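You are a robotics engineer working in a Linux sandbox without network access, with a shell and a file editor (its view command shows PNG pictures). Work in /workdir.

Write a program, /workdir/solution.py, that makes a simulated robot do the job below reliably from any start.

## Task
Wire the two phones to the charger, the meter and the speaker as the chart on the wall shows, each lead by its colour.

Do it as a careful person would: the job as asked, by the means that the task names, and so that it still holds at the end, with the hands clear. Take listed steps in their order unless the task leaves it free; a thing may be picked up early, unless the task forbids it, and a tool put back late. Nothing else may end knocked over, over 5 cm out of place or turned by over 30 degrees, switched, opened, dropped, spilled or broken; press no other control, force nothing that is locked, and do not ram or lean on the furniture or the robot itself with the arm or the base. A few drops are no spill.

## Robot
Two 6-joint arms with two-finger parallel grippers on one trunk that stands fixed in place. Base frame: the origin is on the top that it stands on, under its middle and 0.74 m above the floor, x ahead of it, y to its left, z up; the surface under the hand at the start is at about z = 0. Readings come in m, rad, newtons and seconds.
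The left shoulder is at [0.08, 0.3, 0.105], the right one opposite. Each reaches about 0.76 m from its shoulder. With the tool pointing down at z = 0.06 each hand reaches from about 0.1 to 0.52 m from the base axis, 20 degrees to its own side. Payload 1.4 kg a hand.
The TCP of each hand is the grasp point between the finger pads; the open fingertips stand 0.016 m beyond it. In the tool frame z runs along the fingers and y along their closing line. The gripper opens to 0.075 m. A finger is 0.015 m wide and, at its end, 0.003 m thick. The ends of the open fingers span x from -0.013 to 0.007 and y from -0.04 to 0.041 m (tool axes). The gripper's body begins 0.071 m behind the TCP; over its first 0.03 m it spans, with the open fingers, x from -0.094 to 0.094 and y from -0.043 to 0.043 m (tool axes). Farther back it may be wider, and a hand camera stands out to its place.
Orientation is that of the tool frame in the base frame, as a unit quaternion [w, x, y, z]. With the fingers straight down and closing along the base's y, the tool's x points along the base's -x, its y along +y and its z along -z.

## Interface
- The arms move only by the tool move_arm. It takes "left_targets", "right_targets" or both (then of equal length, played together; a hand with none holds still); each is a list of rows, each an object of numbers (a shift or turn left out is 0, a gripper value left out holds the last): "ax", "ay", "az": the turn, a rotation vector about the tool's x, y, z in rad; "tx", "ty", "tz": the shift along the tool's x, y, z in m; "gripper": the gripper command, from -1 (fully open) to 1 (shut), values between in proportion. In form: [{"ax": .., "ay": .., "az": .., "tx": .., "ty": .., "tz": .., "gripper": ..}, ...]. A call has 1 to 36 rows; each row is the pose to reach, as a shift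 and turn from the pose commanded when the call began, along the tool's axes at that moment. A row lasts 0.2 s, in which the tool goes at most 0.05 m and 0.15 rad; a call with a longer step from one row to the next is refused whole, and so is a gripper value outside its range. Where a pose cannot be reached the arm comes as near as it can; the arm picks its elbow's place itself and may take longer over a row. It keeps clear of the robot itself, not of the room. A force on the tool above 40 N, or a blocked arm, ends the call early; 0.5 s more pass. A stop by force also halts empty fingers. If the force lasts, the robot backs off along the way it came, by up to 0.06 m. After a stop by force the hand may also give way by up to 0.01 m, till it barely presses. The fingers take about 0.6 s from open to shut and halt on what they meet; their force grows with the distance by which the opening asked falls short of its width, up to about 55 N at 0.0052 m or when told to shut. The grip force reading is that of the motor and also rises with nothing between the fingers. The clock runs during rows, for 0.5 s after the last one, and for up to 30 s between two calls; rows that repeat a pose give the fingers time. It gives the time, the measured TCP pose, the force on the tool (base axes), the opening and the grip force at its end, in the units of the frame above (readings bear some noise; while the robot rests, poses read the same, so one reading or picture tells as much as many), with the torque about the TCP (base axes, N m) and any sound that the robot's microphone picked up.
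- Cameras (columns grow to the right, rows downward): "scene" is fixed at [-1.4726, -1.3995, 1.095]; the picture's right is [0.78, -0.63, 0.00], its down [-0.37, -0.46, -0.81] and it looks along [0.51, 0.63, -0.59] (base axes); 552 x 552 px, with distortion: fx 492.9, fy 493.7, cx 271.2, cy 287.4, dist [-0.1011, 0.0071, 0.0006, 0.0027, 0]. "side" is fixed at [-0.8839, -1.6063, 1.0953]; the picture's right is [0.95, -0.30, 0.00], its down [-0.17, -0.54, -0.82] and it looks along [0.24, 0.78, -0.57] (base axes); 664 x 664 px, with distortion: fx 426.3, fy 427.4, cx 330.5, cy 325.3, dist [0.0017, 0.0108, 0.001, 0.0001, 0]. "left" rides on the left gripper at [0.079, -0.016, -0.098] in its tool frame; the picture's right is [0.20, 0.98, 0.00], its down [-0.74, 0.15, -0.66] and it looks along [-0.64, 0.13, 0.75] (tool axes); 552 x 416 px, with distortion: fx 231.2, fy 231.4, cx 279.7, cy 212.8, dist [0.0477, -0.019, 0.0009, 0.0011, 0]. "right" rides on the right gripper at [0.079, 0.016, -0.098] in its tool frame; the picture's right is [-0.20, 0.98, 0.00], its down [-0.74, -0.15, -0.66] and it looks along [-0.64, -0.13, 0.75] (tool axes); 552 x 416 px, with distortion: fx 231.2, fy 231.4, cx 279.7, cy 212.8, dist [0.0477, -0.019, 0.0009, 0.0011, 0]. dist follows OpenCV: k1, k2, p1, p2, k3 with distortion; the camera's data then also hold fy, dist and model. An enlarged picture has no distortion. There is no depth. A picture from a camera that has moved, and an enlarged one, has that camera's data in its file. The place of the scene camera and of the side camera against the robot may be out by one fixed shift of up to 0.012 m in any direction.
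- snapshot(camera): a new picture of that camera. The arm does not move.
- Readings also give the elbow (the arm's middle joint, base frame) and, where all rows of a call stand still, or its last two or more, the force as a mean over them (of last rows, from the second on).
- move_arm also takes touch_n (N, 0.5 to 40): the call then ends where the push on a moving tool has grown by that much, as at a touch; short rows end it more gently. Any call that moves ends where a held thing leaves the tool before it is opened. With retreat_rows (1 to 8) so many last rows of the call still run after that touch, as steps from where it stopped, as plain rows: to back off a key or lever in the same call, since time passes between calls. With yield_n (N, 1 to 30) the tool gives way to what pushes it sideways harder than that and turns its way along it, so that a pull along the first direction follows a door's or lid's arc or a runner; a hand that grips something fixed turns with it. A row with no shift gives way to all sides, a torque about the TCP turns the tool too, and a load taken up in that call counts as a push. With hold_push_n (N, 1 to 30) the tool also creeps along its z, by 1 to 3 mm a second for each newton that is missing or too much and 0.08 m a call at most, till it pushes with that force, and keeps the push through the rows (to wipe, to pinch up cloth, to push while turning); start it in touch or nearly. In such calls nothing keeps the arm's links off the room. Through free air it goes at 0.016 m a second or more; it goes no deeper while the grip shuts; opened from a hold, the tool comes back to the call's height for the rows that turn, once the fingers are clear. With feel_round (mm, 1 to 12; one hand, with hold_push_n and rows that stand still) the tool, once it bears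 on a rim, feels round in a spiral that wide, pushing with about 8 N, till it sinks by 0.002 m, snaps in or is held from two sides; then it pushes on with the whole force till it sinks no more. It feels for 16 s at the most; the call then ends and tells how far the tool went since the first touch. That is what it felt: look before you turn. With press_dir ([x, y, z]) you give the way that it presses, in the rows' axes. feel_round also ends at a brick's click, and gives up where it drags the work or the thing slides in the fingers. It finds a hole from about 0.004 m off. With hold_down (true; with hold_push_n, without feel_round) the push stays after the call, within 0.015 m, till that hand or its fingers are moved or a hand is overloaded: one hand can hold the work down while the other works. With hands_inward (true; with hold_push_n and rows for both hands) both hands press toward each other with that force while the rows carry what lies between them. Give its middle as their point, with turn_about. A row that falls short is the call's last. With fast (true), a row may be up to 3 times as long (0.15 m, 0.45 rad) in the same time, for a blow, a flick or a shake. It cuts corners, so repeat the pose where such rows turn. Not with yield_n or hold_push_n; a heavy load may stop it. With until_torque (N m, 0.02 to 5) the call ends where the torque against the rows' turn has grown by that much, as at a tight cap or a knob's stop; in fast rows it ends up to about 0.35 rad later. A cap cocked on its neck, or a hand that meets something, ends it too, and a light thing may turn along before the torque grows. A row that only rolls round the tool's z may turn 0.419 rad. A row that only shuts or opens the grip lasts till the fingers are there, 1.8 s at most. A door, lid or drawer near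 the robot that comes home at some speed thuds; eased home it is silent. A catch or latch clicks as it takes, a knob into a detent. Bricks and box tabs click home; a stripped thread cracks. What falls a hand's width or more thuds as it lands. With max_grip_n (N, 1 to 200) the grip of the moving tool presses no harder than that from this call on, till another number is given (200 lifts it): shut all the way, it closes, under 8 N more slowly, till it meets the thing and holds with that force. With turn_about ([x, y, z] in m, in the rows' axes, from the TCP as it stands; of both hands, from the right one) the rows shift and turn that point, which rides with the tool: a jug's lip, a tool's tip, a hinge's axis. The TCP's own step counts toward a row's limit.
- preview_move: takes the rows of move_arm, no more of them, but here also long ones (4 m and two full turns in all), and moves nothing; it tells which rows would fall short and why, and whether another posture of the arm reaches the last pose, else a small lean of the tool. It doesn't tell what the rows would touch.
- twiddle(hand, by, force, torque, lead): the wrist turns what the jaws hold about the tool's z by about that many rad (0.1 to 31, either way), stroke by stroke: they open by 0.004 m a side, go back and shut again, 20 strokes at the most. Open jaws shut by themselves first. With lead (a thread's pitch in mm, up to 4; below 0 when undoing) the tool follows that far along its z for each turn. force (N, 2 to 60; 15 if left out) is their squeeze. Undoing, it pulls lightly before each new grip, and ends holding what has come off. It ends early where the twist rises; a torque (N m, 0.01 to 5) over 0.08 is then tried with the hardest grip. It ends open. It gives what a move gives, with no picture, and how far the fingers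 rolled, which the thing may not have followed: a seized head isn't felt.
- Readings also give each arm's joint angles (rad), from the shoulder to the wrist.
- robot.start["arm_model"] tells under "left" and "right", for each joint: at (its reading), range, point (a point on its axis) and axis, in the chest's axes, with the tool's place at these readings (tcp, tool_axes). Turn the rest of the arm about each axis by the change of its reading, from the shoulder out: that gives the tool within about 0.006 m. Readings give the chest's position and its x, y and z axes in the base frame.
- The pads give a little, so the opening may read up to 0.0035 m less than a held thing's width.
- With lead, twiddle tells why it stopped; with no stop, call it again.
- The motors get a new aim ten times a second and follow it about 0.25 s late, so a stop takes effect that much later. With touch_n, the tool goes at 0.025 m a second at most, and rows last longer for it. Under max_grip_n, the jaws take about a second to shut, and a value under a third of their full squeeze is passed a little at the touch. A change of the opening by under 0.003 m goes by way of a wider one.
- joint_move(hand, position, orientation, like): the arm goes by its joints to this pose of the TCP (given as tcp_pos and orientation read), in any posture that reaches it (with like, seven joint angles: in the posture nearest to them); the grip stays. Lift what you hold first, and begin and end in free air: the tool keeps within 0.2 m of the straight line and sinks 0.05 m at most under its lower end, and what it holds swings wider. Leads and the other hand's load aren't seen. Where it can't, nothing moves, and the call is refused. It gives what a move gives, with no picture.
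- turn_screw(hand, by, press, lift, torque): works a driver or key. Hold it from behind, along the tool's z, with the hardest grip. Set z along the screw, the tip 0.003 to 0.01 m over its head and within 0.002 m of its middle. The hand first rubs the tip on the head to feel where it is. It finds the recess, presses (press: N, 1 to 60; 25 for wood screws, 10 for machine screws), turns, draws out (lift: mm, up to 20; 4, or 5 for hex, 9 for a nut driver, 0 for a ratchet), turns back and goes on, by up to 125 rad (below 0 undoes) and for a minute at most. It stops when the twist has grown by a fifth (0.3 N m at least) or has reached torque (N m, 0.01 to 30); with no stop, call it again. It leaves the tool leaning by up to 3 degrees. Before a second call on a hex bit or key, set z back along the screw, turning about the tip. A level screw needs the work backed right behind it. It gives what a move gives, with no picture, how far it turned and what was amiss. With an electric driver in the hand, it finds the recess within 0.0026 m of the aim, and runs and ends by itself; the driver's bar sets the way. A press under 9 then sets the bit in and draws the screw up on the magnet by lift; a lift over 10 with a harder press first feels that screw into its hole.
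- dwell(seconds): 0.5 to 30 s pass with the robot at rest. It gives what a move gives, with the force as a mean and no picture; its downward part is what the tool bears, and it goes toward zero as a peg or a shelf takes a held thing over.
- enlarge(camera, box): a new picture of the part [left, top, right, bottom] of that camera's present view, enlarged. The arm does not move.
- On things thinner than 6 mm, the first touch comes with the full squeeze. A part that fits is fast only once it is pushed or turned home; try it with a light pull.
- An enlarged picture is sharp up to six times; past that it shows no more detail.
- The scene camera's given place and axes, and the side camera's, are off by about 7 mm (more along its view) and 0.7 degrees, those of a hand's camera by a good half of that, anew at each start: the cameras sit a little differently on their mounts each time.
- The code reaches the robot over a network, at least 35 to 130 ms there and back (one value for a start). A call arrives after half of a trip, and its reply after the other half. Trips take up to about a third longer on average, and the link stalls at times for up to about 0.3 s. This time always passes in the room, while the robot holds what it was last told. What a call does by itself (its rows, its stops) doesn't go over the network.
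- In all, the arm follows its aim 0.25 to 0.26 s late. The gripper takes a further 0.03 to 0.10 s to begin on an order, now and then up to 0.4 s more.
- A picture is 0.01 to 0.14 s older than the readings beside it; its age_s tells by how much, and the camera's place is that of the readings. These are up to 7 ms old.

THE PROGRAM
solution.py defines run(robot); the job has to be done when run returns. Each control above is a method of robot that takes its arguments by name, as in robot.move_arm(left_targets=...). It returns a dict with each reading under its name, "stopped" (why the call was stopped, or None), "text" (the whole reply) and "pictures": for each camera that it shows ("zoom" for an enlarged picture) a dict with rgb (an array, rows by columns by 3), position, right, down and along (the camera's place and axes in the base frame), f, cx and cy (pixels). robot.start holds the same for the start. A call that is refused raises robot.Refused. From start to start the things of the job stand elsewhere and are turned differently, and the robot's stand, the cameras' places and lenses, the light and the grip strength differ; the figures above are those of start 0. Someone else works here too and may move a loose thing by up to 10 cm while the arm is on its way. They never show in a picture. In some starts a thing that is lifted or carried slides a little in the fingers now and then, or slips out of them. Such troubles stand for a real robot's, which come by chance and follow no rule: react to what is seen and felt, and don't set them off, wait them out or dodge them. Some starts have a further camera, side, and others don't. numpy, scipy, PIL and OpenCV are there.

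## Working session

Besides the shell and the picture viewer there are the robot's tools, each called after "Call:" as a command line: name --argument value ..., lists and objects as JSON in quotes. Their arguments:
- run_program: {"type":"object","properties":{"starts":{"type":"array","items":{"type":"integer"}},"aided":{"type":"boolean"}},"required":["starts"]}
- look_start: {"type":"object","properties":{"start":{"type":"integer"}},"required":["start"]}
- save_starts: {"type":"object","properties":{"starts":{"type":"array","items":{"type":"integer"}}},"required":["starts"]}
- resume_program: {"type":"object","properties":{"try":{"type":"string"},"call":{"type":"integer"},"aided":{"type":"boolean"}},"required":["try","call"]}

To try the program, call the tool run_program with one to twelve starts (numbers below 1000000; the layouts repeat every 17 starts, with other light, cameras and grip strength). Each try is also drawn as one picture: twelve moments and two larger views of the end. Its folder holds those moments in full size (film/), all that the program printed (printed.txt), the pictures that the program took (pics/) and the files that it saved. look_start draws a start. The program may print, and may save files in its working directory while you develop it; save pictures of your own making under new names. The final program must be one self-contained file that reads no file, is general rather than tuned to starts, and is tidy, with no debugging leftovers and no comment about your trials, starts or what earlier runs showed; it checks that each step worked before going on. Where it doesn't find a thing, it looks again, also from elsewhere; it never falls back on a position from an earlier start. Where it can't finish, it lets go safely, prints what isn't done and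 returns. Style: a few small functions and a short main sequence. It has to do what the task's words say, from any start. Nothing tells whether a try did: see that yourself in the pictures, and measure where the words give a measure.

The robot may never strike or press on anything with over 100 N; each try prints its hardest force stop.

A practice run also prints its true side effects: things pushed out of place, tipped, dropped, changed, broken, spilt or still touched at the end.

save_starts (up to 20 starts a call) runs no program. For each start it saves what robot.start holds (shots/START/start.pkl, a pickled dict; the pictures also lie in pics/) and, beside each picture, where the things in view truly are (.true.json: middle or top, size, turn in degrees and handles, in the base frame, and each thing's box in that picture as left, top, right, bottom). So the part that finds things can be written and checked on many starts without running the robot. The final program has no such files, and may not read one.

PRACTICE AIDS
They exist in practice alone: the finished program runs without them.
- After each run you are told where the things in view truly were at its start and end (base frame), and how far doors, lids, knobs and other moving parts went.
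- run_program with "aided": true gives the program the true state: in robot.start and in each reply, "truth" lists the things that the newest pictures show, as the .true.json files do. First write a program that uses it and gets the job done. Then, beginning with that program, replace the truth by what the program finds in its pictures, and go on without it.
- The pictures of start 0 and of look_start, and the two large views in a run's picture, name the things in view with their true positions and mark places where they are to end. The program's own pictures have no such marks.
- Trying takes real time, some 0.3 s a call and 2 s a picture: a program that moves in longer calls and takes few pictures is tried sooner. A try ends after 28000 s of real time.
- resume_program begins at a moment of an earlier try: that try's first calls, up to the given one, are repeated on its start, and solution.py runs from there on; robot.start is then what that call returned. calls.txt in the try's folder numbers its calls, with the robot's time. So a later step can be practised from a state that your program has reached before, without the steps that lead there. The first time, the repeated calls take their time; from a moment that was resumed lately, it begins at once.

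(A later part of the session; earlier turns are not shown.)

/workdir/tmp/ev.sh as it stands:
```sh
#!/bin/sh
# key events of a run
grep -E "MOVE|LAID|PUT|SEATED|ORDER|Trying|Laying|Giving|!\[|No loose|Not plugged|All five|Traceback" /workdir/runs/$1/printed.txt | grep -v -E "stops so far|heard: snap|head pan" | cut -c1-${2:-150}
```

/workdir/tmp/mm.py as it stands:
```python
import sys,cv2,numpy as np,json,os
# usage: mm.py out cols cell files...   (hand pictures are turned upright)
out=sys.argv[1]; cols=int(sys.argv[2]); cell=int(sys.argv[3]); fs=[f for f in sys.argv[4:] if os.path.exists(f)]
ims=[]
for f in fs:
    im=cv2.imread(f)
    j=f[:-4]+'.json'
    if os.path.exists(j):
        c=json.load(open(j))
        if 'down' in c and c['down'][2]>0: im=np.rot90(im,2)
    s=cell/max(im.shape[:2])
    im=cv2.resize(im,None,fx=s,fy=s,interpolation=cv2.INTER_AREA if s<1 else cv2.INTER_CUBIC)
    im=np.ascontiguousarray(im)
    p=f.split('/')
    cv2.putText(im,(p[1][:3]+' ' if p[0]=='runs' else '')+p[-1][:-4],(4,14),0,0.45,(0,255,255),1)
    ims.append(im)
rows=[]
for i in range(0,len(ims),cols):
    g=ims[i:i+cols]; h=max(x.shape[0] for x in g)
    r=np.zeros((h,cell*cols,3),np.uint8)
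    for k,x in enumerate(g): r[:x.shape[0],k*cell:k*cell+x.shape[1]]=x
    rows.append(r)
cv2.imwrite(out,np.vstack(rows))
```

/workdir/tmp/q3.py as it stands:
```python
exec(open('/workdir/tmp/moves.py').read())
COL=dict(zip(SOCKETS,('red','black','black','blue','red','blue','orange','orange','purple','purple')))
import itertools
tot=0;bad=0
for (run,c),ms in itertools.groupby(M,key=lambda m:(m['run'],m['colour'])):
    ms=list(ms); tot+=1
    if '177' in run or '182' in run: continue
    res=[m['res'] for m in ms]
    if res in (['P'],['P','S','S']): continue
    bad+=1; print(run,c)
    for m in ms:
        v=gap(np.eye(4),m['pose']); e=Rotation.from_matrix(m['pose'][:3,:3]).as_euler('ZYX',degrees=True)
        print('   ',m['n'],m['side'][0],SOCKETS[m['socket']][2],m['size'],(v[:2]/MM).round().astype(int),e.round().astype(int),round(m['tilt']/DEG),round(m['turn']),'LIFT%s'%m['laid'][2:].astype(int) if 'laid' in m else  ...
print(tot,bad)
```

Call:
run_program --starts '[204,210,211,212,213,216,217,218,219,220,228,233]'

```text
start 204: the program ran to its end; ended at 1052 s after 679 calls; force stops 0; side effects: none; picture: runs/036_start204/film.png
truly, at the start (base frame, m): black lead middle [0.278, 0.228, 0.002]; black plug middle [0.386, 0.232, 0.005], turned -102.0 degrees; black plug middle [0.374, 0.179, 0.005], turned -102.0 degrees; orange lead middle [0.263, 0.038, 0.002]; orange plug middle [0.35, 0.099, 0.005], turned -70.0 degrees; orange plug middle [0.367, 0.047, 0.004], turned -70.0 degrees; red lead middle [0.308, -0.079, 0.003]; red plug middle [0.396, -0.019, 0.006], turned -72.0 degrees; red plug middle [0.413, -0.07, 0.006], turned -72.0 degrees; purple lead middle [0.187, -0.07, 0.002]; purple plug middle [0.288, -0.037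, 0.005], turned -86.0 degrees; purple plug middle [0.29, -0.091, 0.004], turned -86.0 degrees; blue lead middle [0.271, -0.258, 0.002]; blue plug middle [0.375, -0.25, 0.004], turned -101.0 degrees; blue plug middle [0.367, -0.303, 0.005], turned -101.0 degrees; pink phone middle [0.531, -0.263, 0.038], turned -90.0 degrees
truly, at the end (base frame, m): black lead middle [0.352, 0.126, 0.021]; black plug middle [0.454, 0.155, 0.046], turned -90.0 degrees; black plug middle [0.454, 0.097, 0.038], turned -90.0 degrees; orange lead middle [0.353, -0.115, 0.024]; orange plug middle [0.452, -0.082, 0.046], turned -90.0 degrees; orange plug middle [0.45, -0.146, 0.046], turned -90.0 degrees; red lead middle [0.361, 0.097, 0.026]; red plug middle [0.452, 0.195, 0.046], turned -90.0 degrees; red plug middle [0.452, 0.002, 0.046], turned -90.0 degrees; purple lead middle [0.352, -0.221, 0.022]; purple plug middle [0.451, -0.186, 0.046], turned -90.0 degrees; purple plug middle [0.449, -0.264, 0.038], turned -90.0 degrees; blue lead middle [0.353, 0.015, 0.022]; blue plug middle [0.45, 0.07, 0.038], turned -90.0 degrees; blue plug middle [0.452, -0.04, 0.046], turned -90.0 degrees; purple swivel cap middle [0.308, -0.428, 0.007], turned -90.0 degrees
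                                                                                                                                                                                                                                                                                                                                                                                                                                                                                                                                                                                                                                                                                                                                                                                                                                                                                                                                                                                                                                                                                                                                                                                                                                                                                                                                                                                                                                                                                                                                                                                                                                                                                                                                                                                                                                                                                                                                                                                                                                                                                                                                                                                                                                                                                                                                                                                                                                                                                                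                                                                                                  .

start 210: the program ran to its end; ended at 807 s after 581 calls; force stops 0; side effects: none; picture: runs/036_start210/film.png
truly, at the start (base frame, m): black lead middle [0.234, 0.336, 0.002]; black plug middle [0.34, 0.361, 0.005], turned -91.0 degrees; black plug middle [0.339, 0.307, 0.005], turned -91.0 degrees; orange lead middle [0.197, 0.113, 0.002]; red lead middle [0.199, 0.014, 0.002]; purple lead middle [0.228, -0.091, 0.002]; blue plug middle [0.322, -0.136, 0.004], turned -63.0 degrees; blue plug middle [0.347, -0.184, 0.005], turned -63.0 degrees; test speaker middle [0.449, 0.275, 0.066], turned -90.0 degrees; guide disc middle [0.41, -0.335, 0.009], turned -90.0 degrees; lock knob middle [0.315, -0.38, 0.009], turned -90.0 degrees; white phone middle [0.481, 0.178, 0.038], turned -90.0 degrees; pink phone middle [0.481, -0.163, 0.038], turned -90.0 degrees; charge meter middle [0.444, -0.066, 0.052], turned -90.0 degrees; bench charger middle [0.459, 0.06, 0.052], turned -90.0 degrees; screwdriver set leaflet middle [0.581, -0.5, 0.133], turned -90.0 degrees
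truly, at the end (base frame, m): black lead middle [0.302, 0.222, 0.02]; black plug middle [0.404, 0.255, 0.046], turned -90.0 degrees; black plug middle [0.404, 0.197, 0.038], turned -90.0 degrees; orange lead middle [0.303, -0.013, 0.024]; red lead middle [0.311, 0.199, 0.027]; red plug middle [0.401, 0.295, 0.046], turned -90.0 degrees; purple lead middle [0.302, -0.122, 0.022]; purple plug middle [0.4, -0.163, 0.038], turned -90.0 degrees; blue lead middle [0.303, 0.118, 0.022]; blue plug middle [0.402, 0.06, 0.046], turned -90.0 degrees; green swivel cap middle [0.258, -0.376, 0.007], turned -90.0 degrees; lock knob middle [0.315, -0.38, 0.009], turned -90.0 degrees; purple swivel cap middle [0.258, -0.328, 0.007], turned -90.0 degrees; guide disc middle [0.41, -0.335, 0.009], turned -90.0 degrees; test speaker middle [0.449, 0.275, 0.066], turned -90.0 degrees; orange bit middle [0.264, -0.635, 0.031], turned -90.0 degrees
                                                                                                                                                                                                                                                                                                                                                                                                                                                                                                                                                                                                                                                                                                                                                                                                                                                                                                                                                                                                                                                                                                                                                                                                                                                                                                                                                                                                                                                                                                               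                                                                                                                                                                                                                                                                                                                                                                                                                                                                                                                                                                                                                                                                                                                                                                                                                                                                                                                                                                                                                                                                                   .

start 211: the program ran to its end; ended at 930 s after 637 calls; force stops 0; side effects: none; picture: runs/036_start211/film.png
truly, at the start (base frame, m): black lead middle [0.193, 0.275, 0.003]; black plug middle [0.301, 0.287, 0.005], turned -99.0 degrees; orange lead middle [0.299, 0.226, 0.002]; orange plug middle [0.404, 0.235, 0.005], turned -100.0 degrees; orange plug middle [0.394, 0.182, 0.004], turned -100.0 degrees; red lead middle [0.283, 0.055, 0.003]; red plug middle [0.365, 0.121, 0.006], turned -68.0 degrees; red plug middle [0.39, 0.072, 0.006], turned -67.0 degrees; purple lead middle [0.26, 0.03, 0.003]; purple plug middle [0.362, 0.013, 0.005], turned -112.0 degrees; purple plug middle [0.342, -0.037,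 0.004], turned -111.0 degrees; blue lead middle [0.285, -0.111, 0.002]; blue plug middle [0.387, -0.089, 0.004], turned -93.0 degrees; blue plug middle [0.385, -0.143, 0.005], turned -93.0 degrees; test speaker middle [0.499, 0.325, 0.066], turned -90.0 degrees; lock knob middle [0.365, -0.33, 0.009], turned -90.0 degrees
truly, at the end (base frame, m): black lead middle [0.352, 0.274, 0.02]; black plug middle [0.454, 0.305, 0.046], turned -90.0 degrees; orange lead middle [0.353, 0.036, 0.024]; orange plug middle [0.452, 0.068, 0.046], turned -90.0 degrees; orange plug middle [0.45, 0.004, 0.046], turned -90.0 degrees; red lead middle [0.361, 0.249, 0.026]; red plug middle [0.452, 0.345, 0.046], turned -89.0 degrees; red plug middle [0.452, 0.152, 0.046], turned -90.0 degrees; purple lead middle [0.352, -0.072, 0.022]; purple plug middle [0.451, -0.036, 0.046], turned -90.0 degrees; purple plug middle [0.45, -0.113, 0.038], turned -90.0 degrees; blue lead middle [0.353, 0.166, 0.022]; blue plug middle [0.452, 0.109, 0.046], turned -90.0 degrees; orange swivel cap middle [0.26, -0.326, 0.007], turned -90.0 degrees; green swivel cap middle [0.308, -0.326, 0.007], turned -90.0 degrees; lock knob middle [0.365, -0.33, 0.009], turned -90.0 degrees
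                                                                                                                                                                                                                                                                                                                                                                                                                                                                                                                                                                                                                                                                                                                                                                                                                                                                                                                                                                                                                                                                                                                                                                                                                                                                                                                                                                                                                                                                                                                                                                                                                                                                                                                                                                                                                                                                                                                                                                                                                                                                                                                                                                                                                                                                                                                                                                                                                                                                                                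                                                                                                  .

start 212: the program ran to its end; ended at 1107 s after 798 calls; force stops 0; side effects: none; picture: runs/036_start212/film.png
truly, at the start (base frame, m): black lead middle [0.283, 0.241, 0.002]; black plug middle [0.388, 0.266, 0.005], turned -91.0 degrees; black plug middle [0.387, 0.212, 0.005], turned -91.0 degrees; orange lead middle [0.271, 0.151, 0.002]; orange plug middle [0.376, 0.166, 0.005], turned -97.0 degrees; orange plug middle [0.369, 0.112, 0.004], turned -97.0 degrees; red lead middle [0.291, -0.025, 0.003]; purple lead middle [0.286, -0.079, 0.003]; purple plug middle [0.389, -0.099, 0.005], turned -108.0 degrees; purple plug middle [0.369, -0.138, 0.004], turned -112.0 degrees; blue lead middle [0.325, -0.278, 0.002]; blue plug middle [0.421, -0.237, 0.004], turned -82.0 degrees; blue plug middle [0.43, -0.291, 0.005], turned -82.0 degrees; test speaker middle [0.499, 0.225, 0.066], turned -90.0 degrees; guide disc middle [0.46, -0.385, 0.009], turned -90.0 degrees; purple swivel cap middle [0.308, -0.378, 0.007], turned -90.0 degrees
truly, at the end (base frame, m): black lead middle [0.352, 0.179, 0.021]; black plug middle [0.454, 0.205, 0.046], turned -90.0 degrees; black plug middle [0.454, 0.147, 0.037], turned -90.0 degrees; orange lead middle [0.352, -0.064, 0.024]; orange plug middle [0.451, -0.032, 0.046], turned -90.0 degrees; orange plug middle [0.45, -0.096, 0.046], turned -90.0 degrees; red lead middle [0.382, 0.164, 0.038]; purple lead middle [0.352, -0.176, 0.022]; purple plug middle [0.452, -0.136, 0.046], turned -90.0 degrees; purple plug middle [0.45, -0.213, 0.037], turned -90.0 degrees; blue lead middle [0.374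, 0.075, 0.027]; blue plug middle [0.45, 0.12, 0.038], turned 90.0 degrees; blue plug middle [0.451, 0.01, 0.046], turned 90.0 degrees; orange swivel cap middle [0.26, -0.426, 0.007], turned -90.0 degrees; blue swivel cap middle [0.26, -0.378, 0.007], turned -90.0 degrees; green swivel cap middle [0.308, -0.426, 0.007], turned -90.0 degrees
                                                                                                                                                                                                                                                                                                                                                                                                                                                                                                                                                                                                                                                                                                                                                                                                                                                                                                                                                                                                                                                                                                                                                                                                                                                                                                                                                                                                                                                                                                                                                                                                                                                                                                                                                                                                                                                                                                                                                                                                                                                                                                                                         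                                                                                                                                                                                                                                                                                                                                                                                                                                                         .

start 213: the program ran to its end; ended at 987 s after 785 calls; force stops 0; side effects: none; picture: runs/036_start213/film.png
truly, at the start (base frame, m): black lead middle [0.253, 0.245, 0.002]; black plug middle [0.32, 0.33, 0.005], turned -53.0 degrees; black plug middle [0.353, 0.286, 0.005], turned -53.0 degrees; orange lead middle [0.309, 0.143, 0.002]; orange plug middle [0.399, 0.197, 0.005], turned -72.0 degrees; orange plug middle [0.415, 0.146, 0.004], turned -73.0 degrees; red lead middle [0.296, 0.061, 0.002]; red plug middle [0.395, 0.101, 0.006], turned -83.0 degrees; red plug middle [0.402, 0.047, 0.006], turned -83.0 degrees; purple lead middle [0.264, -0.02, 0.002]; purple plug middle [0.37, -0.023, 0.005], turned -107.0 degrees; purple plug middle [0.353, -0.075, 0.004], turned -107.0 degrees; blue lead middle [0.235, -0.184, 0.002]; blue plug middle [0.338, -0.168, 0.004], turned -96.0 degrees; blue plug middle [0.333, -0.222, 0.005], turned -96.0 degrees; test speaker middle [0.499, 0.275, 0.066], turned -90.0 degrees
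truly, at the end (base frame, m): black lead middle [0.352, 0.222, 0.021]; black plug middle [0.454, 0.255, 0.046], turned -90.0 degrees; black plug middle [0.454, 0.197, 0.038], turned -90.0 degrees; orange lead middle [0.353, -0.014, 0.024]; orange plug middle [0.452, 0.018, 0.046], turned -90.0 degrees; orange plug middle [0.45, -0.046, 0.046], turned -90.0 degrees; red lead middle [0.361, 0.199, 0.027]; red plug middle [0.452, 0.295, 0.046], turned -90.0 degrees; red plug middle [0.452, 0.102, 0.046], turned -90.0 degrees; purple lead middle [0.352, -0.123, 0.022]; purple plug middle [0.452, -0.086, 0.046], turned -90.0 degrees; purple plug middle [0.45, -0.163, 0.038], turned -90.0 degrees; blue lead middle [0.353, 0.116, 0.022]; blue plug middle [0.45, 0.169, 0.038], turned -90.0 degrees; blue plug middle [0.452, 0.06, 0.046], turned -90.0 degrees; orange swivel cap middle [0.26, -0.376, 0.007], turned -90.0 degrees
                                                                                                                                                                                                                                                                                                                                                                                                                                                                                                                                                                                                                                                                                                                                                                                                                                                                                                                                                                                                                                                                                                                                                                                                                                                                                                                                                                                                                                                                                                                       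                                                                                                                                                                                                                                                                                                                                                                                                                                                                                                                                                                                                                                                                                                                                                                                                                                                                                                                                                                                                                                                                           .

start 216: the program ran to its end; ended at 1092 s after 714 calls; force stops 0; side effects: none; picture: runs/036_start216/film.png
truly, at the start (base frame, m): black lead middle [0.227, 0.231, 0.002]; black plug middle [0.316, 0.272, 0.005], turned -66.0 degrees; black plug middle [0.341, 0.226, 0.005], turned -62.0 degrees; orange lead middle [0.186, 0.21, 0.006]; orange plug middle [0.256, 0.138, 0.011], turned 37.0 degrees; red lead middle [0.24, 0.166, 0.004]; red plug middle [0.339, 0.163, 0.006], turned -108.0 degrees; red plug middle [0.338, 0.117, 0.006], turned -109.0 degrees; purple lead middle [0.157, 0.004, 0.003]; purple plug middle [0.254, 0.057, 0.005], turned -74.0 degrees; purple plug middle [0.257, 0.004, 0.004], turned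 -75.0 degrees; blue lead middle [0.106, -0.069, 0.003]; blue plug middle [0.205, -0.069, 0.004], turned -104.0 degrees; blue plug middle [0.203, -0.118, 0.005], turned -104.0 degrees; test speaker middle [0.449, 0.275, 0.066], turned -90.0 degrees; guide disc middle [0.41, -0.335, 0.009], turned -90.0 degrees
truly, at the end (base frame, m): black lead middle [0.308, 0.254, 0.021]; black plug middle [0.404, 0.255, 0.046], turned -90.0 degrees; black plug middle [0.404, 0.197, 0.037], turned -90.0 degrees; orange lead middle [0.319, 0.001, 0.03]; orange plug middle [0.4, -0.046, 0.046], turned 90.0 degrees; red lead middle [0.311, 0.199, 0.025]; red plug middle [0.402, 0.295, 0.046], turned -89.0 degrees; red plug middle [0.402, 0.102, 0.046], turned -90.0 degrees; purple lead middle [0.302, -0.122, 0.022]; purple plug middle [0.401, -0.086, 0.046], turned -90.0 degrees; purple plug middle [0.4, -0.163, 0.038], turned -90.0 degrees; blue lead middle [0.303, 0.119, 0.023]; blue plug middle [0.4, 0.17, 0.038], turned -90.0 degrees; blue plug middle [0.402, 0.06, 0.046], turned -90.0 degrees; green swivel cap middle [0.258, -0.376, 0.007], turned -90.0 degrees; lock knob middle [0.315, -0.38, 0.009], turned -90.0 degrees
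                                                                                                                                                                                                                                                                                                                                                                                                                                                                                                                                                                                                                                                                                                                                                                                                                                                                                                                                                                                                                                                                                                                                                                                                                                                                                                                                                                                                                                                                                                                                                                                                                                                                                                                                                                                                                                                                                                                                                                                                                                                                                                                                                                                                                                                                                                                                                                                                                                                                                                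                                                                                                  .

start 217: the program ran to its end; ended at 830 s after 610 calls; force stops 0; side effects: none; picture: runs/036_start217/film.png
truly, at the start (base frame, m): black lead middle [0.301, 0.293, 0.002]; black plug middle [0.403, 0.259, 0.005], turned -123.0 degrees; black plug middle [0.374, 0.213, 0.005], turned -123.0 degrees; orange lead middle [0.253, 0.078, 0.003]; orange plug middle [0.355, 0.136, 0.005], turned -70.0 degrees; orange plug middle [0.344, 0.074, 0.004], turned -69.0 degrees; red lead middle [0.256, 0.006, 0.003]; red plug middle [0.351, 0.018, 0.006], turned -104.0 degrees; red plug middle [0.362, -0.038, 0.006], turned -100.0 degrees; purple lead middle [0.295, -0.106, 0.002]; purple plug middle [0.397, -0.078, 0.005], turned -89.0 degrees; purple plug middle [0.397, -0.132, 0.004], turned -89.0 degrees; blue lead middle [0.254, -0.189, 0.002]; blue plug middle [0.358, -0.186, 0.004], turned -103.0 degrees; blue plug middle [0.347, -0.239, 0.005], turned -103.0 degrees; test speaker middle [0.499, 0.225, 0.066], turned -90.0 degrees
truly, at the end (base frame, m): black lead middle [0.352, 0.173, 0.021]; black plug middle [0.454, 0.205, 0.046], turned -90.0 degrees; black plug middle [0.454, 0.147, 0.037], turned -90.0 degrees; orange lead middle [0.353, -0.062, 0.024]; orange plug middle [0.452, -0.032, 0.046], turned -90.0 degrees; orange plug middle [0.45, -0.096, 0.046], turned -90.0 degrees; red lead middle [0.361, 0.15, 0.027]; red plug middle [0.452, 0.245, 0.046], turned -89.0 degrees; red plug middle [0.452, 0.052, 0.046], turned -90.0 degrees; purple lead middle [0.352, -0.172, 0.022]; purple plug middle [0.451, -0.136,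 0.046], turned -90.0 degrees; purple plug middle [0.45, -0.213, 0.038], turned -90.0 degrees; blue lead middle [0.353, 0.066, 0.022]; blue plug middle [0.45, 0.12, 0.038], turned -90.0 degrees; blue plug middle [0.452, 0.01, 0.046], turned -90.0 degrees; orange swivel cap middle [0.26, -0.426, 0.007], turned -90.0 degrees
                                                                                                                                                                                                                                                                                                                                                                                                                                                                                                                                                                                                                                                                                                                                                                                                                                                                                                                                                                                                                                                                                                                                                                                                                                                                                                                                                                                                                                                                                                                                                                                                                                                                                                                                                                                                                                                                                                                                                                                                                                                                                                                                                           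                                                                                                                                                                                                                                                                                                                                                                                                                                       .

start 218: the program ran to its end; ended at 809 s after 584 calls; force stops 0; side effects: none; picture: runs/036_start218/film.png
truly, at the start (base frame, m): black lead middle [0.283, 0.219, 0.002]; black plug middle [0.371, 0.282, 0.005], turned -69.0 degrees; black plug middle [0.391, 0.232, 0.005], turned -69.0 degrees; orange lead middle [0.273, 0.18, 0.002]; orange plug middle [0.372, 0.143, 0.005], turned -125.0 degrees; orange plug middle [0.339, 0.099, 0.004], turned -126.0 degrees; red lead middle [0.296, 0.094, 0.002]; red plug middle [0.402, 0.084, 0.006], turned -111.0 degrees; red plug middle [0.383, 0.033, 0.006], turned -110.0 degrees; purple lead middle [0.29, -0.1, 0.002]; purple plug middle [0.392, -0.072, 0.005], turned -89.0 degrees; purple plug middle [0.391, -0.126, 0.004], turned -89.0 degrees; blue lead middle [0.222, -0.168, 0.002]; blue plug middle [0.326, -0.162, 0.004], turned -102.0 degrees; blue plug middle [0.316, -0.215, 0.005], turned -102.0 degrees; test speaker middle [0.499, 0.225, 0.066], turned -90.0 degrees
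truly, at the end (base frame, m): black lead middle [0.353, 0.173, 0.021]; black plug middle [0.454, 0.205, 0.046], turned -90.0 degrees; black plug middle [0.454, 0.147, 0.038], turned -90.0 degrees; orange lead middle [0.353, -0.062, 0.025]; orange plug middle [0.452, -0.032, 0.046], turned -90.0 degrees; orange plug middle [0.45, -0.096, 0.046], turned -90.0 degrees; red lead middle [0.361, 0.151, 0.027]; red plug middle [0.452, 0.245, 0.046], turned -90.0 degrees; red plug middle [0.452, 0.052, 0.046], turned -90.0 degrees; purple lead middle [0.352, -0.172, 0.022]; purple plug middle [0.452, -0.136, 0.046], turned -90.0 degrees; purple plug middle [0.45, -0.213, 0.038], turned -90.0 degrees; blue lead middle [0.353, 0.065, 0.022]; blue plug middle [0.45, 0.12, 0.037], turned -90.0 degrees; blue plug middle [0.452, 0.01, 0.046], turned -90.0 degrees; orange swivel cap middle [0.26, -0.426, 0.007], turned -90.0 degrees
                                                                                                                                                                                                                                                                                                                                                                                                                                                                                                                                                                                                                                                                                                                                                                                                                                                                                                                                                                                                                                                                                                                                                                                                                                                                                                                                                                                                                                                                                                                       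                                                                                                                                                                                                                                                                                                                                                                                                                                                                                                                                                                                                                                                                                                                                                                                                                                                                                                                                                                                                                                                                           .

start 219: the program ran to its end; ended at 951 s after 654 calls; force stops 0; side effects: none; picture: runs/036_start219/film.png
truly, at the start (base frame, m): black lead middle [0.277, 0.17, 0.003]; black plug middle [0.368, 0.229, 0.005], turned -71.0 degrees; black plug middle [0.386, 0.179, 0.005], turned -71.0 degrees; orange lead middle [0.286, 0.105, 0.003]; orange plug middle [0.391, 0.092, 0.005], turned -110.0 degrees; orange plug middle [0.37, 0.043, 0.004], turned -111.0 degrees; red lead middle [0.258, -0.039, 0.002]; red plug middle [0.364, -0.03, 0.006], turned -100.0 degrees; red plug middle [0.354, -0.083, 0.006], turned -100.0 degrees; purple lead middle [0.286, -0.182, 0.004]; purple plug middle [0.376, -0.132, 0.005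], turned -78.0 degrees; purple plug middle [0.392, -0.182, 0.004], turned -80.0 degrees; blue lead middle [0.3, -0.233, 0.002]; blue plug middle [0.401, -0.261, 0.004], turned -120.0 degrees; blue plug middle [0.374, -0.308, 0.005], turned -121.0 degrees; pink phone middle [0.531, -0.263, 0.038], turned -90.0 degrees
truly, at the end (base frame, m): black lead middle [0.352, 0.128, 0.022]; black plug middle [0.454, 0.155, 0.046], turned -90.0 degrees; black plug middle [0.454, 0.098, 0.038], turned -90.0 degrees; orange lead middle [0.353, -0.117, 0.024]; orange plug middle [0.452, -0.082, 0.046], turned -90.0 degrees; orange plug middle [0.45, -0.146, 0.046], turned -90.0 degrees; red lead middle [0.388, 0.11, 0.038]; red plug middle [0.452, 0.195, 0.046], turned -90.0 degrees; red plug middle [0.452, 0.002, 0.046], turned -91.0 degrees; purple lead middle [0.352, -0.222, 0.022]; purple plug middle [0.452, -0.186, 0.046], turned -90.0 degrees; purple plug middle [0.45, -0.263, 0.038], turned -90.0 degrees; blue lead middle [0.354, 0.015, 0.021]; blue plug middle [0.45, 0.071, 0.038], turned -91.0 degrees; blue plug middle [0.452, -0.04, 0.046], turned -90.0 degrees; blue swivel cap middle [0.26, -0.428, 0.007], turned -90.0 degrees
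                                                                                                                                                                                                                                                                                                                                                                                                                                                                                                                                                                                                                                                                                                                                                                                                                                                                                                                                                                                                                                                                                                                                                                                                                                                                                                                                                                                                                                                                                                                                                                                                                                                                                                                                                                                                                                                                                                                                                                                                                                                                                                                                                                                                                                                                                                                                                                                                                                                                                                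                                                                                                  .

start 220: the program ran to its end; ended at 788 s after 576 calls; force stops 0; side effects: none; picture: runs/036_start220/film.png
truly, at the start (base frame, m): black lead middle [0.305, 0.296, 0.002]; black plug middle [0.407, 0.261, 0.005], turned -124.0 degrees; black plug middle [0.377, 0.216, 0.005], turned -124.0 degrees; orange lead middle [0.267, 0.128, 0.002]; orange plug middle [0.373, 0.131, 0.005], turned -103.0 degrees; orange plug middle [0.36, 0.079, 0.004], turned -103.0 degrees; red lead middle [0.255, -0.077, 0.003]; red plug middle [0.319, 0.008, 0.006], turned -52.0 degrees; red plug middle [0.352, -0.035, 0.006], turned -51.0 degrees; purple lead middle [0.317, -0.104, 0.003]; purple plug middle [0.412, -0.06, 0.005], turned -81.0 degrees; purple plug middle [0.421, -0.113, 0.004], turned -81.0 degrees; blue lead middle [0.275, -0.286, 0.002]; blue plug middle [0.366, -0.243, 0.004], turned -72.0 degrees; blue plug middle [0.384, -0.294, 0.005], turned -72.0 degrees; test speaker middle [0.499, 0.225, 0.066], turned -90.0 degrees
truly, at the end (base frame, m): black lead middle [0.355, 0.16, 0.02]; black plug middle [0.454, 0.205, 0.046], turned -90.0 degrees; black plug middle [0.454, 0.147, 0.038], turned -90.0 degrees; orange lead middle [0.353, -0.063, 0.025]; orange plug middle [0.451, -0.032, 0.046], turned -90.0 degrees; orange plug middle [0.45, -0.096, 0.046], turned -90.0 degrees; red lead middle [0.361, 0.15, 0.026]; red plug middle [0.452, 0.245, 0.046], turned -90.0 degrees; red plug middle [0.452, 0.052, 0.046], turned -90.0 degrees; purple lead middle [0.352, -0.174, 0.022]; purple plug middle [0.452, -0.136, 0.046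], turned -90.0 degrees; purple plug middle [0.45, -0.213, 0.037], turned -90.0 degrees; blue lead middle [0.354, 0.075, 0.022]; blue plug middle [0.45, 0.12, 0.038], turned -90.0 degrees; orange swivel cap middle [0.26, -0.426, 0.007], turned -90.0 degrees; blue swivel cap middle [0.26, -0.378, 0.007], turned -90.0 degrees
                                                                                                                                                                                                                                                                                                                                                                                                                                                                                                                                                                                                                                                                                                                                                                                                                                                                                                                                                                                                                                                                                                                                                                                                                                                                                                                                                                                                                                                                                                                                                                                                                                                                                                                                                                                                                                                                                                                                                                                                                                                                                                                                                          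                                                                                                                                                                                                                                                                                                                                                                                                                                        .

start 228: the program ran to its end; ended at 945 s after 648 calls; force stops 0; side effects: none; picture: runs/036_start228/film.png
truly, at the start (base frame, m): black lead middle [0.193, 0.275, 0.003]; black plug middle [0.301, 0.287, 0.005], turned -99.0 degrees; orange lead middle [0.299, 0.226, 0.002]; orange plug middle [0.404, 0.235, 0.005], turned -100.0 degrees; orange plug middle [0.394, 0.182, 0.004], turned -100.0 degrees; red lead middle [0.283, 0.055, 0.003]; red plug middle [0.365, 0.121, 0.006], turned -68.0 degrees; red plug middle [0.39, 0.072, 0.006], turned -67.0 degrees; purple lead middle [0.26, 0.03, 0.003]; purple plug middle [0.362, 0.013, 0.005], turned -112.0 degrees; purple plug middle [0.342, -0.037, 0.004], turned -111.0 degrees; blue lead middle [0.285, -0.111, 0.002]; blue plug middle [0.387, -0.089, 0.004], turned -93.0 degrees; blue plug middle [0.385, -0.143, 0.005], turned -93.0 degrees; test speaker middle [0.499, 0.325, 0.066], turned -90.0 degrees; lock knob middle [0.365, -0.33, 0.009], turned -90.0 degrees
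truly, at the end (base frame, m): black lead middle [0.352, 0.275, 0.02]; black plug middle [0.454, 0.305, 0.046], turned -90.0 degrees; black plug middle [0.454, 0.247, 0.038], turned -90.0 degrees; orange lead middle [0.353, 0.036, 0.024]; orange plug middle [0.452, 0.068, 0.046], turned -90.0 degrees; orange plug middle [0.45, 0.004, 0.046], turned -90.0 degrees; red lead middle [0.361, 0.246, 0.026]; red plug middle [0.452, 0.345, 0.046], turned -89.0 degrees; red plug middle [0.452, 0.152, 0.046], turned -90.0 degrees; purple lead middle [0.352, -0.073, 0.021]; purple plug middle [0.451, -0.036, 0.046], turned -90.0 degrees; purple plug middle [0.449, -0.113, 0.038], turned -90.0 degrees; blue lead middle [0.353, 0.166, 0.022]; blue plug middle [0.45, 0.22, 0.037], turned -90.0 degrees; orange swivel cap middle [0.26, -0.326, 0.007], turned -90.0 degrees; green swivel cap middle [0.308, -0.326, 0.007], turned -90.0 degrees
                                                                                                                                                                                                                                                                                                                                                                                                                                                                                                                                                                                                                                                                                                                                                                                                                                                                                                                                                                                                                                                                                                                                                                                                                                                                                                                                                                                                                                                                                                                 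                                                                                                                                                                                                                                                                                                                                                                                                                                                                                                                                                                                                                                                                                                                                                                                                                                                                                                                                                                                                                                                                                 .

start 233: the program ran to its end; ended at 878 s after 600 calls; force stops 0; side effects: none; picture: runs/036_start233/film.png
truly, at the start (base frame, m): black lead middle [0.227, 0.231, 0.002]; black plug middle [0.316, 0.272, 0.005], turned -66.0 degrees; black plug middle [0.341, 0.226, 0.005], turned -62.0 degrees; orange lead middle [0.186, 0.21, 0.006]; orange plug middle [0.269, 0.245, 0.007], turned 123.0 degrees; orange plug middle [0.256, 0.138, 0.011], turned 37.0 degrees; red lead middle [0.24, 0.166, 0.004]; red plug middle [0.339, 0.163, 0.006], turned -108.0 degrees; red plug middle [0.338, 0.117, 0.006], turned -109.0 degrees; purple lead middle [0.157, 0.004, 0.003]; purple plug middle [0.254, 0.057, 0.005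], turned -74.0 degrees; purple plug middle [0.257, 0.004, 0.004], turned -75.0 degrees; blue lead middle [0.106, -0.069, 0.003]; blue plug middle [0.205, -0.069, 0.004], turned -104.0 degrees; blue plug middle [0.203, -0.118, 0.005], turned -104.0 degrees; test speaker middle [0.449, 0.275, 0.066], turned -90.0 degrees
truly, at the end (base frame, m): black lead middle [0.306, 0.249, 0.021]; black plug middle [0.404, 0.255, 0.046], turned -90.0 degrees; black plug middle [0.404, 0.197, 0.038], turned -90.0 degrees; orange lead middle [0.305, -0.015, 0.03]; orange plug middle [0.402, 0.018, 0.046], turned 90.0 degrees; orange plug middle [0.4, -0.046, 0.046], turned 90.0 degrees; red lead middle [0.311, 0.2, 0.027]; red plug middle [0.402, 0.295, 0.046], turned -90.0 degrees; red plug middle [0.402, 0.102, 0.046], turned -90.0 degrees; purple lead middle [0.302, -0.124, 0.022]; purple plug middle [0.401, -0.086, 0.046], turned -90.0 degrees; purple plug middle [0.4, -0.163, 0.038], turned -90.0 degrees; blue lead middle [0.321, 0.118, 0.025]; blue plug middle [0.4, 0.17, 0.037], turned 90.0 degrees; blue plug middle [0.402, 0.06, 0.046], turned 90.0 degrees; green swivel cap middle [0.258, -0.376, 0.007], turned -90.0 degrees
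                                                                                                                                                                                                                                                                                                                                                                                                                                                                                                                                                                                                                                                                                                                                                                                                                                                                                                                                                                                                                                                                                                                                                                                                                                                                                                                                                                                                                                                                                                                                                                                                                                                                                                                                                                                                                                                                                                                                                                                                                                                                                                                                                                                                                                                                                                                                                                                                                                                                                                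                                                                                                  .
```

```bash
cd /workdir; cp -r dev dev_old12; sed -e "s/if '177' in run or '182' in run: continue/if not run.startswith(sys.argv[1]): continue/" tmp/q3.py > tmp/irr.py; python3 tmp/irr.py 036; for s in 204 210 211 212 213 216 217 218 219 220 228 233; do sh tmp/ev.sh 036_start$s 110 | grep -v -E "^\[[0-9]+\] (MOVE|LAID|PUT|SEATED|ORDER)|^Trying|^Laying" | sed "s/^/$s /"; done
```

```text
036_start204 red
    169 l 195 (11, 11) [-54 -14] [18  1 -1] 22 0 LIFT[40] [-120  130    0] P
    196 l 195 (11, 11) [-105  131] [-1  4  0] 40 0 dir  S
    233 l 2 (11, 11) [-110   40] [-49   1   1] 40 0 dir [-110  130    0] P
    247 l 2 (11, 11) [-83 114] [-22   2   0] 40 0 dir  S
036_start204 blue
    413 r 70 (13, 8) [ -74 -252] [-10   0   1] 22 0 LIFT[-10] [-170   40    0] P
    439 l -40 (16, 9) [-138   14] [-1  1  0] 40 0 dir  S
    472 r 70 (13, 8) [-119   67] [50  3 -3] 40 0 dir  !another lead lies acr
    480 r 70 (13, 8) [-118   67] [50  3 -3] 40 0 dir  !another lead lies acr
    487 l 70 (4, 4) [-173    6] [50  0  0] 5 0  [-130   10   40] P
    501 r 70 (13, 8) [-121   37] [52  4 -3] 40 0 dir  S
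036_start204 purple
    541 l -186 (16, 9) [-105  392] [-3  0  0] 22 0 LIFT[-160] [-200  -50    0] P
    567 r -263 (13, 8) [-171 -173] [-25   2   4] 22 0 LIFT[-210] [-120 -290    0] P
    594 r -186 (16, 9) [-115 -221] [21  1  0] 40 0 dir  S
    628 r -263 (13, 8) [ -90 -301] [-34   2   2] 40 0 dir  S
036_start212 red
    362 l 2 (11, 11) [-103   51] [-21   1  -1] 22 0 LIFT[130] [-130   10    0] P
    389 l 195 (11, 11) [-77 105] [4 1 9] 40 0 dir [-110  220    0] P
    404 l 195 (11, 11) [-94 223] [10  1  0] 40 0 dir  S
    438 l 2 (11, 11) [-114    8] [-56   1   0] 40 0 dir  S
036_start212 blue
    478 r 70 (13, 8) [ -28 -285] [8 1 0] 22 0 LIFT[-10] [-180   40    0] P
    504 l 70 (13, 8) [-127   22] [-7  2 -4] 40 0 dir  !one blue plug is no l
    512 l -40 (16, 9) [-127   -4] [-33  -1   2] 40 0 dir [-90 -20   0] P
    528 l 70 (13, 8) [-122   39] [41  1 -2] 40 0 dir  S
    562 l -40 (4, 4) [-110   75] [0 0 0] 5 0  [-140  -10  -80] PPOP
    575 l -40 (16, 9) [-83  -6] [-48   1   2] 40 0 dir  S
    631 l 70 (13, 8) [-87  54] [74 12 -6] 22 0  [-140   40    0] P
    646 l 70 (13, 8) [-116   58] [48  7 -2] 40 0 dir  S
036_start213 black
    71 l 155 (10, 10) [-136  235] [ 37   2 -30] 22 0 LIFT[80] [-120  160    0] P
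    98 l 155 (10, 10) [-104  160] [-12  -2   1] 40 0 dir  S
    132 l 97 (10, 10) [-97  64] [-35  -2   1] 40 0 dir [-120   80    0] !the black plug does n
    216 l 97 (10, 10) [-94  65] [-33   0  -2] 40 0 dir [-120   80    0] !the black plug does n
    304 l 97 (10, 10) [-93  65] [-32   0  -2] 40 0 dir  S
036_start216 orange
    99 l -82 (16, 9) [-135  152] [32 -2 13] 22 0   !one orange plug is no
    107 l -146 (8, 13) [-149   27] [-56   1  30] 22 0  [-130  -20  -40] P
    122 l -146 (13, 8) [-138    2] [-53   1 -56] 22 0 LIFT[-70] [-120 -130    0] P
    148 l -82 (16, 9) [-120  -78] [20  2  0] 22 0 LIFT[-150] [-120  -40    0] P
    175 l -82 (16, 9) [-102  -33] [25  3  0] 22 0 LIFT[-140] [-110  -90    0] P
    202 r -82 (16, 9) [-102  -87] [10  6  0] 40 0 dir  S
    232 l -146 (8, 13) [-112 -150] [-103    1   -1] 22 0  [-100  -30  -40] P
    247 l -146 (13, 8) [-110  -92] [-58   1   2] 40 0 dir  S
036_start216 red
    496 l 195 (4, 4) [-103   80] [-20   0   0] 5 0  [-110   40  -40] P
    510 l 195 (11, 11) [-114   48] [-33   1   5] 22 0 LIFT[90] [-80 250   0] P
    537 l 195 (11, 11) [-69 250] [ 0 -2 -1] 40 0 dir  S
    569 l 2 (11, 11) [-77  93] [-31   2  -5] 40 0 dir  S
036_start217 red
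    166 l 195 (11, 11) [-47 -50] [-85   0   2] 22 0 LIFT[40] [-130  220    0] P
    195 l 195 (11, 11) [-112  224] [12  0  0] 40 0 dir  S
    227 l 2 (11, 11) [-124   22] [-58   2   1] 40 0 dir [-110  120    0] P
    241 l 2 (11, 11) [-87 105] [-24   3   0] 40 0 dir  S
036_start219 blue
    283 r 70 (13, 8) [ -50 -268] [-30   1   1] 22 0 LIFT[-10] [-180   40    0] P
    309 l -40 (16, 9) [-146   14] [0 2 0] 40 0 dir  S
    348 r 70 (13, 8) [-125   69] [55  2 -2] 40 0 dir  !another lead lies acr
    356 r 70 (13, 8) [-125   69] [55  2 -1] 40 0 dir  !another lead lies acr
    363 l 70 (4, 4) [-190  -15] [60  0  0] 5 0  [-120   10   40] P
    377 r 70 (13, 8) [-131   57] [58  2 -2] 40 0 dir  S
036_start233 blue
    370 l 70 (13, 8) [-121   26] [ 52   0 -11] 22 0 LIFT[-20] [-120   70    0] P
    397 l -40 (16, 9) [-125  -30] [-36   2  -1] 40 0 dir  S
    429 r 70 (13, 8) [-109   67] [91 13 -6] 40 0  [-120   10    0] P
    445 l 70 (13, 8) [-82  28] [36 13 -2] 40 0 dir  S
277 11
204 All five leads are plugged in.
210 All five leads are plugged in.
211 All five leads are plugged in.
212   ![570] heard: pop
212 All five leads are plugged in.
213 All five leads are plugged in.
216 All five leads are plugged in.
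217 All five leads are plugged in.
218 All five leads are plugged in.
219 All five leads are plugged in.
220 All five leads are plugged in.
228 All five leads are plugged in.
233 All five leads are plugged in.
```

```bash
cd /workdir; awk -F'[][]' '$2>=132 && $2<=345' runs/036_start213/printed.txt | grep -E "held|aim|push|!\[|SEATED" | sed 's/ | 0.0 0.0 0.0//' | cut -c1-100 | head -100; R=runs/036_start212; python3 tmp/mm.py tmp/m.jpg 4 345 $R/d50[2-9]*.jpg $R/d55[0-9]*.jpg $R/d56[0-9]*.jpg $R/d574*.jpg runs/036_start213/d1[34]*held.jpg runs/036_start213/d3[01]*held.jpg
```

```text
[141]  held [-1.4 0.1 1.1 | 0.0 -2.7 -0.0] 0.76
[145]  aim [-0.5 -1.3 0.4 | 0.1 -0.4 0.2]
[147]  aim [-0.4 0.7 -0.3 | -0.2 0.4 -0.2]
[149]   push 0 [-1.2 0.0 -0.7] [-2.  -0.7 -1. ] set()
[151]   push 2 [-1.1 -0.0 -0.8] [-2.9  0.   1.1] set()
[153]   push 4.5 [-1.0 -0.0 -0.8] [-6.6  0.5  0.2] set()
[155]   push 7 [-0.9 -0.0 -0.8] [-6.8 -1.1  2.3] set()
[157]   push 10 [-0.7 -0.1 -0.6] [-10.6  -0.4   2. ] set()
[159]   push 13 [-0.4 -0.1 -0.1] [-14.1  -0.5   1.7] set()
[161]   push 0 [-9.0 1.5 -1.5] [ 0.6 -0.1 -0.1] set()
[164]  held [-1.4 0.0 1.2 | -0.1 -3.0 -0.0] 0.65
[168]  aim [1.4 -0.7 0.8 | -0.1 0.2 -0.1]
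[170]  aim [-0.2 0.0 0.5 | -0.2 0.0 -0.1]
[172]   push 0 [-1.2 0.2 -0.5] [-1.  -0.5  0.7] set()
[174]   push 2 [-1.0 0.3 -0.6] [-3.4  0.   0.8] set()
[176]   push 4.5 [-1.0 0.3 -0.6] [-3.7 -0.4 -0.8] set()
[178]   push 7 [-0.7 0.2 -0.3] [-8.   0.4  0.2] set()
[180]   push 10 [-0.5 0.2 -0.1] [-10.5   0.1   1.7] set()
[182]   push 13 [-0.4 0.2 -0.0] [-12.5  -0.2   1.7] set()
[184]   push 0 [-9.1 0.8 -0.3] [ 1.4 -0.1  0.4] set()
[187]  held [-1.4 0.0 1.1 | -0.0 -2.9 -0.0] 0.59
[191]  aim [-0.8 0.7 0.2 | -0.2 0.1 -0.0]
[193]  aim [1.6 0.2 0.3 | 0.3 -0.0 -0.2]
[195]   push 0 [-1.1 -0.7 0.3] [-1.4  0.6 -0.8] set()
[197]   push 2 [-1.0 -0.7 -0.5] [-2.7 -1.3  2.5] set()
[199]   push 4.5 [-0.9 -0.7 -0.5] [-7.5  2.   0.1] set()
[201]   push 7 [-0.8 -0.7 -0.4] [-8.1 -0.5  0.5] set()
[203]   push 10 [-0.6 -0.7 -0.3] [-10.    1.    1.1] set()
[205]   push 13 [-0.4 -0.7 -0.1] [-13.4   0.4  -0.2] set()
[207]   push 0 [-10.0 1.5 0.5] [ 1.9 -0.4  0.7] set()
[225]  held [-1.0 0.0 0.8 | -0.1 -2.6 0.0] 0.63
[229]  aim [-0.7 0.4 1.3 | -0.2 -0.2 0.2]
[231]  aim [0.3 0.1 -0.5 | 0.1 0.1 -0.1]
[233]   push 0 [-1.5 0.1 -1.8] [-1.8  0.6  0.2] set()
[235]   push 2 [-1.3 0.1 -2.5] [-3.8  0.5  0.7] set()
[237]   push 4.5 [-1.1 0.0 -2.5] [-5.8  0.8  0.5] set()
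[239]   push 0 [-8.0 0.9 -1.9] [-0.3  0.4  0.4] set()
[242]  held [-0.9 -0.0 0.8 | -0.1 -2.5 -0.0] 0.72
[246]  aim [-1.4 -0.3 0.9 | -0.0 -0.2 -0.1]
[248]  aim [0.3 -0.7 0.8 | -0.1 0.1 -0.1]
[250]  aim [-0.2 1.3 -1.9 | 0.1 0.0 0.1]
[252]  aim [0.9 -0.1 1.4 | 0.0 0.0 -0.2]
[254]  aim [-0.7 0.4 0.4 | -0.0 -0.1 0.3]
[256]   push 0 [-1.3 -0.1 -0.4] [-2.5 -0.2  0.8] set()
[258]   push 2 [-1.2 -0.1 -0.4] [-4.   1.7  0.3] set()
[260]   push 4.5 [-1.0 -0.1 -0.5] [-4.8 -1.   1.2] set()
[262]   push 7 [-0.9 -0.1 -0.4] [-8.   0.2  2.8] set()
[264]   push 10 [-0.6 -0.2 -0.3] [-12.6   0.7   2.7] set()
[266]   push 13 [-0.3 -0.2 -0.1] [-14.3   0.6   2. ] set()
[268]   push 0 [-9.0 1.2 0.7] [0.1 0.1 1. ] set()
[271]  held [-1.0 -0.0 0.8 | -0.1 -2.6 -0.0] 0.67
[275]  aim [-0.0 0.4 1.0 | 0.2 -0.1 0.3]
[277]  aim [0.5 -0.6 1.0 | -0.1 -0.2 0.0]
[279]  aim [-0.5 0.0 -1.2 | 0.0 0.1 -0.1]
[281]  aim [-0.5 0.4 0.6 | -0.1 0.0 -0.0]
[283]   push 0 [-1.2 0.6 -0.5] [-1.7  0.4  0.5] set()
[285]   push 2 [-1.1 0.6 -0.6] [-3.5 -0.1  2.5] set()
[287]   push 4.5 [-0.8 0.6 -0.7] [-6.5 -0.4  2.2] set()
[289]   push 7 [-0.9 0.5 -0.7] [-8.3  0.3  1.4] set()
[291]   push 10 [-0.7 0.5 -0.7] [-11.4   0.5   1.2] set()
[293]   push 13 [-0.6 0.5 -0.6] [-13.    0.6   1.5] set()
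[295]   push 0 [-9.0 -0.7 2.4] [0.8 0.2 0.1] set()
[313]  held [-1.0 0.0 0.7 | -0.1 -2.3 -0.0] 0.65
[317]  aim [-0.2 0.7 0.3 | 0.2 0.7 0.4]
[319]  aim [0.6 -1.5 0.4 | -0.1 -0.5 0.0]
[321]  aim [-0.8 0.0 0.0 | 0.1 0.1 -0.3]
[323]   push 0 [-1.4 -0.3 -1.0] [-3.  -0.3 -0.3] set()
[325]   push 2 [-1.3 -0.2 -1.5] [-2.  -0.7  0.1] set()
[327]   push 4.5 [-1.2 -0.2 -1.6] [-3.5 -0.6  2.7] set()
[329]   push 0 [-9.0 2.3 -2.0] [ 0.8 -0.7  0.8] set()
[332]  held [-0.8 0.0 -0.2 | -0.1 -0.2 0.0] 0.69
[336]  aim [-0.6 1.0 -0.9 | 0.2 0.4 0.1]
[338]  aim [-0.7 0.8 -0.2 | 0.1 0.1 0.1]
[340]  aim [0.8 -0.9 -0.3 | -0.2 -0.2 -0.1]
[342]  aim [0.0 0.0 1.5 | 0.0 -0.3 -0.0]
[344]  aim [0.2 0.3 -0.3 | 0.1 0.2 0.1]
```

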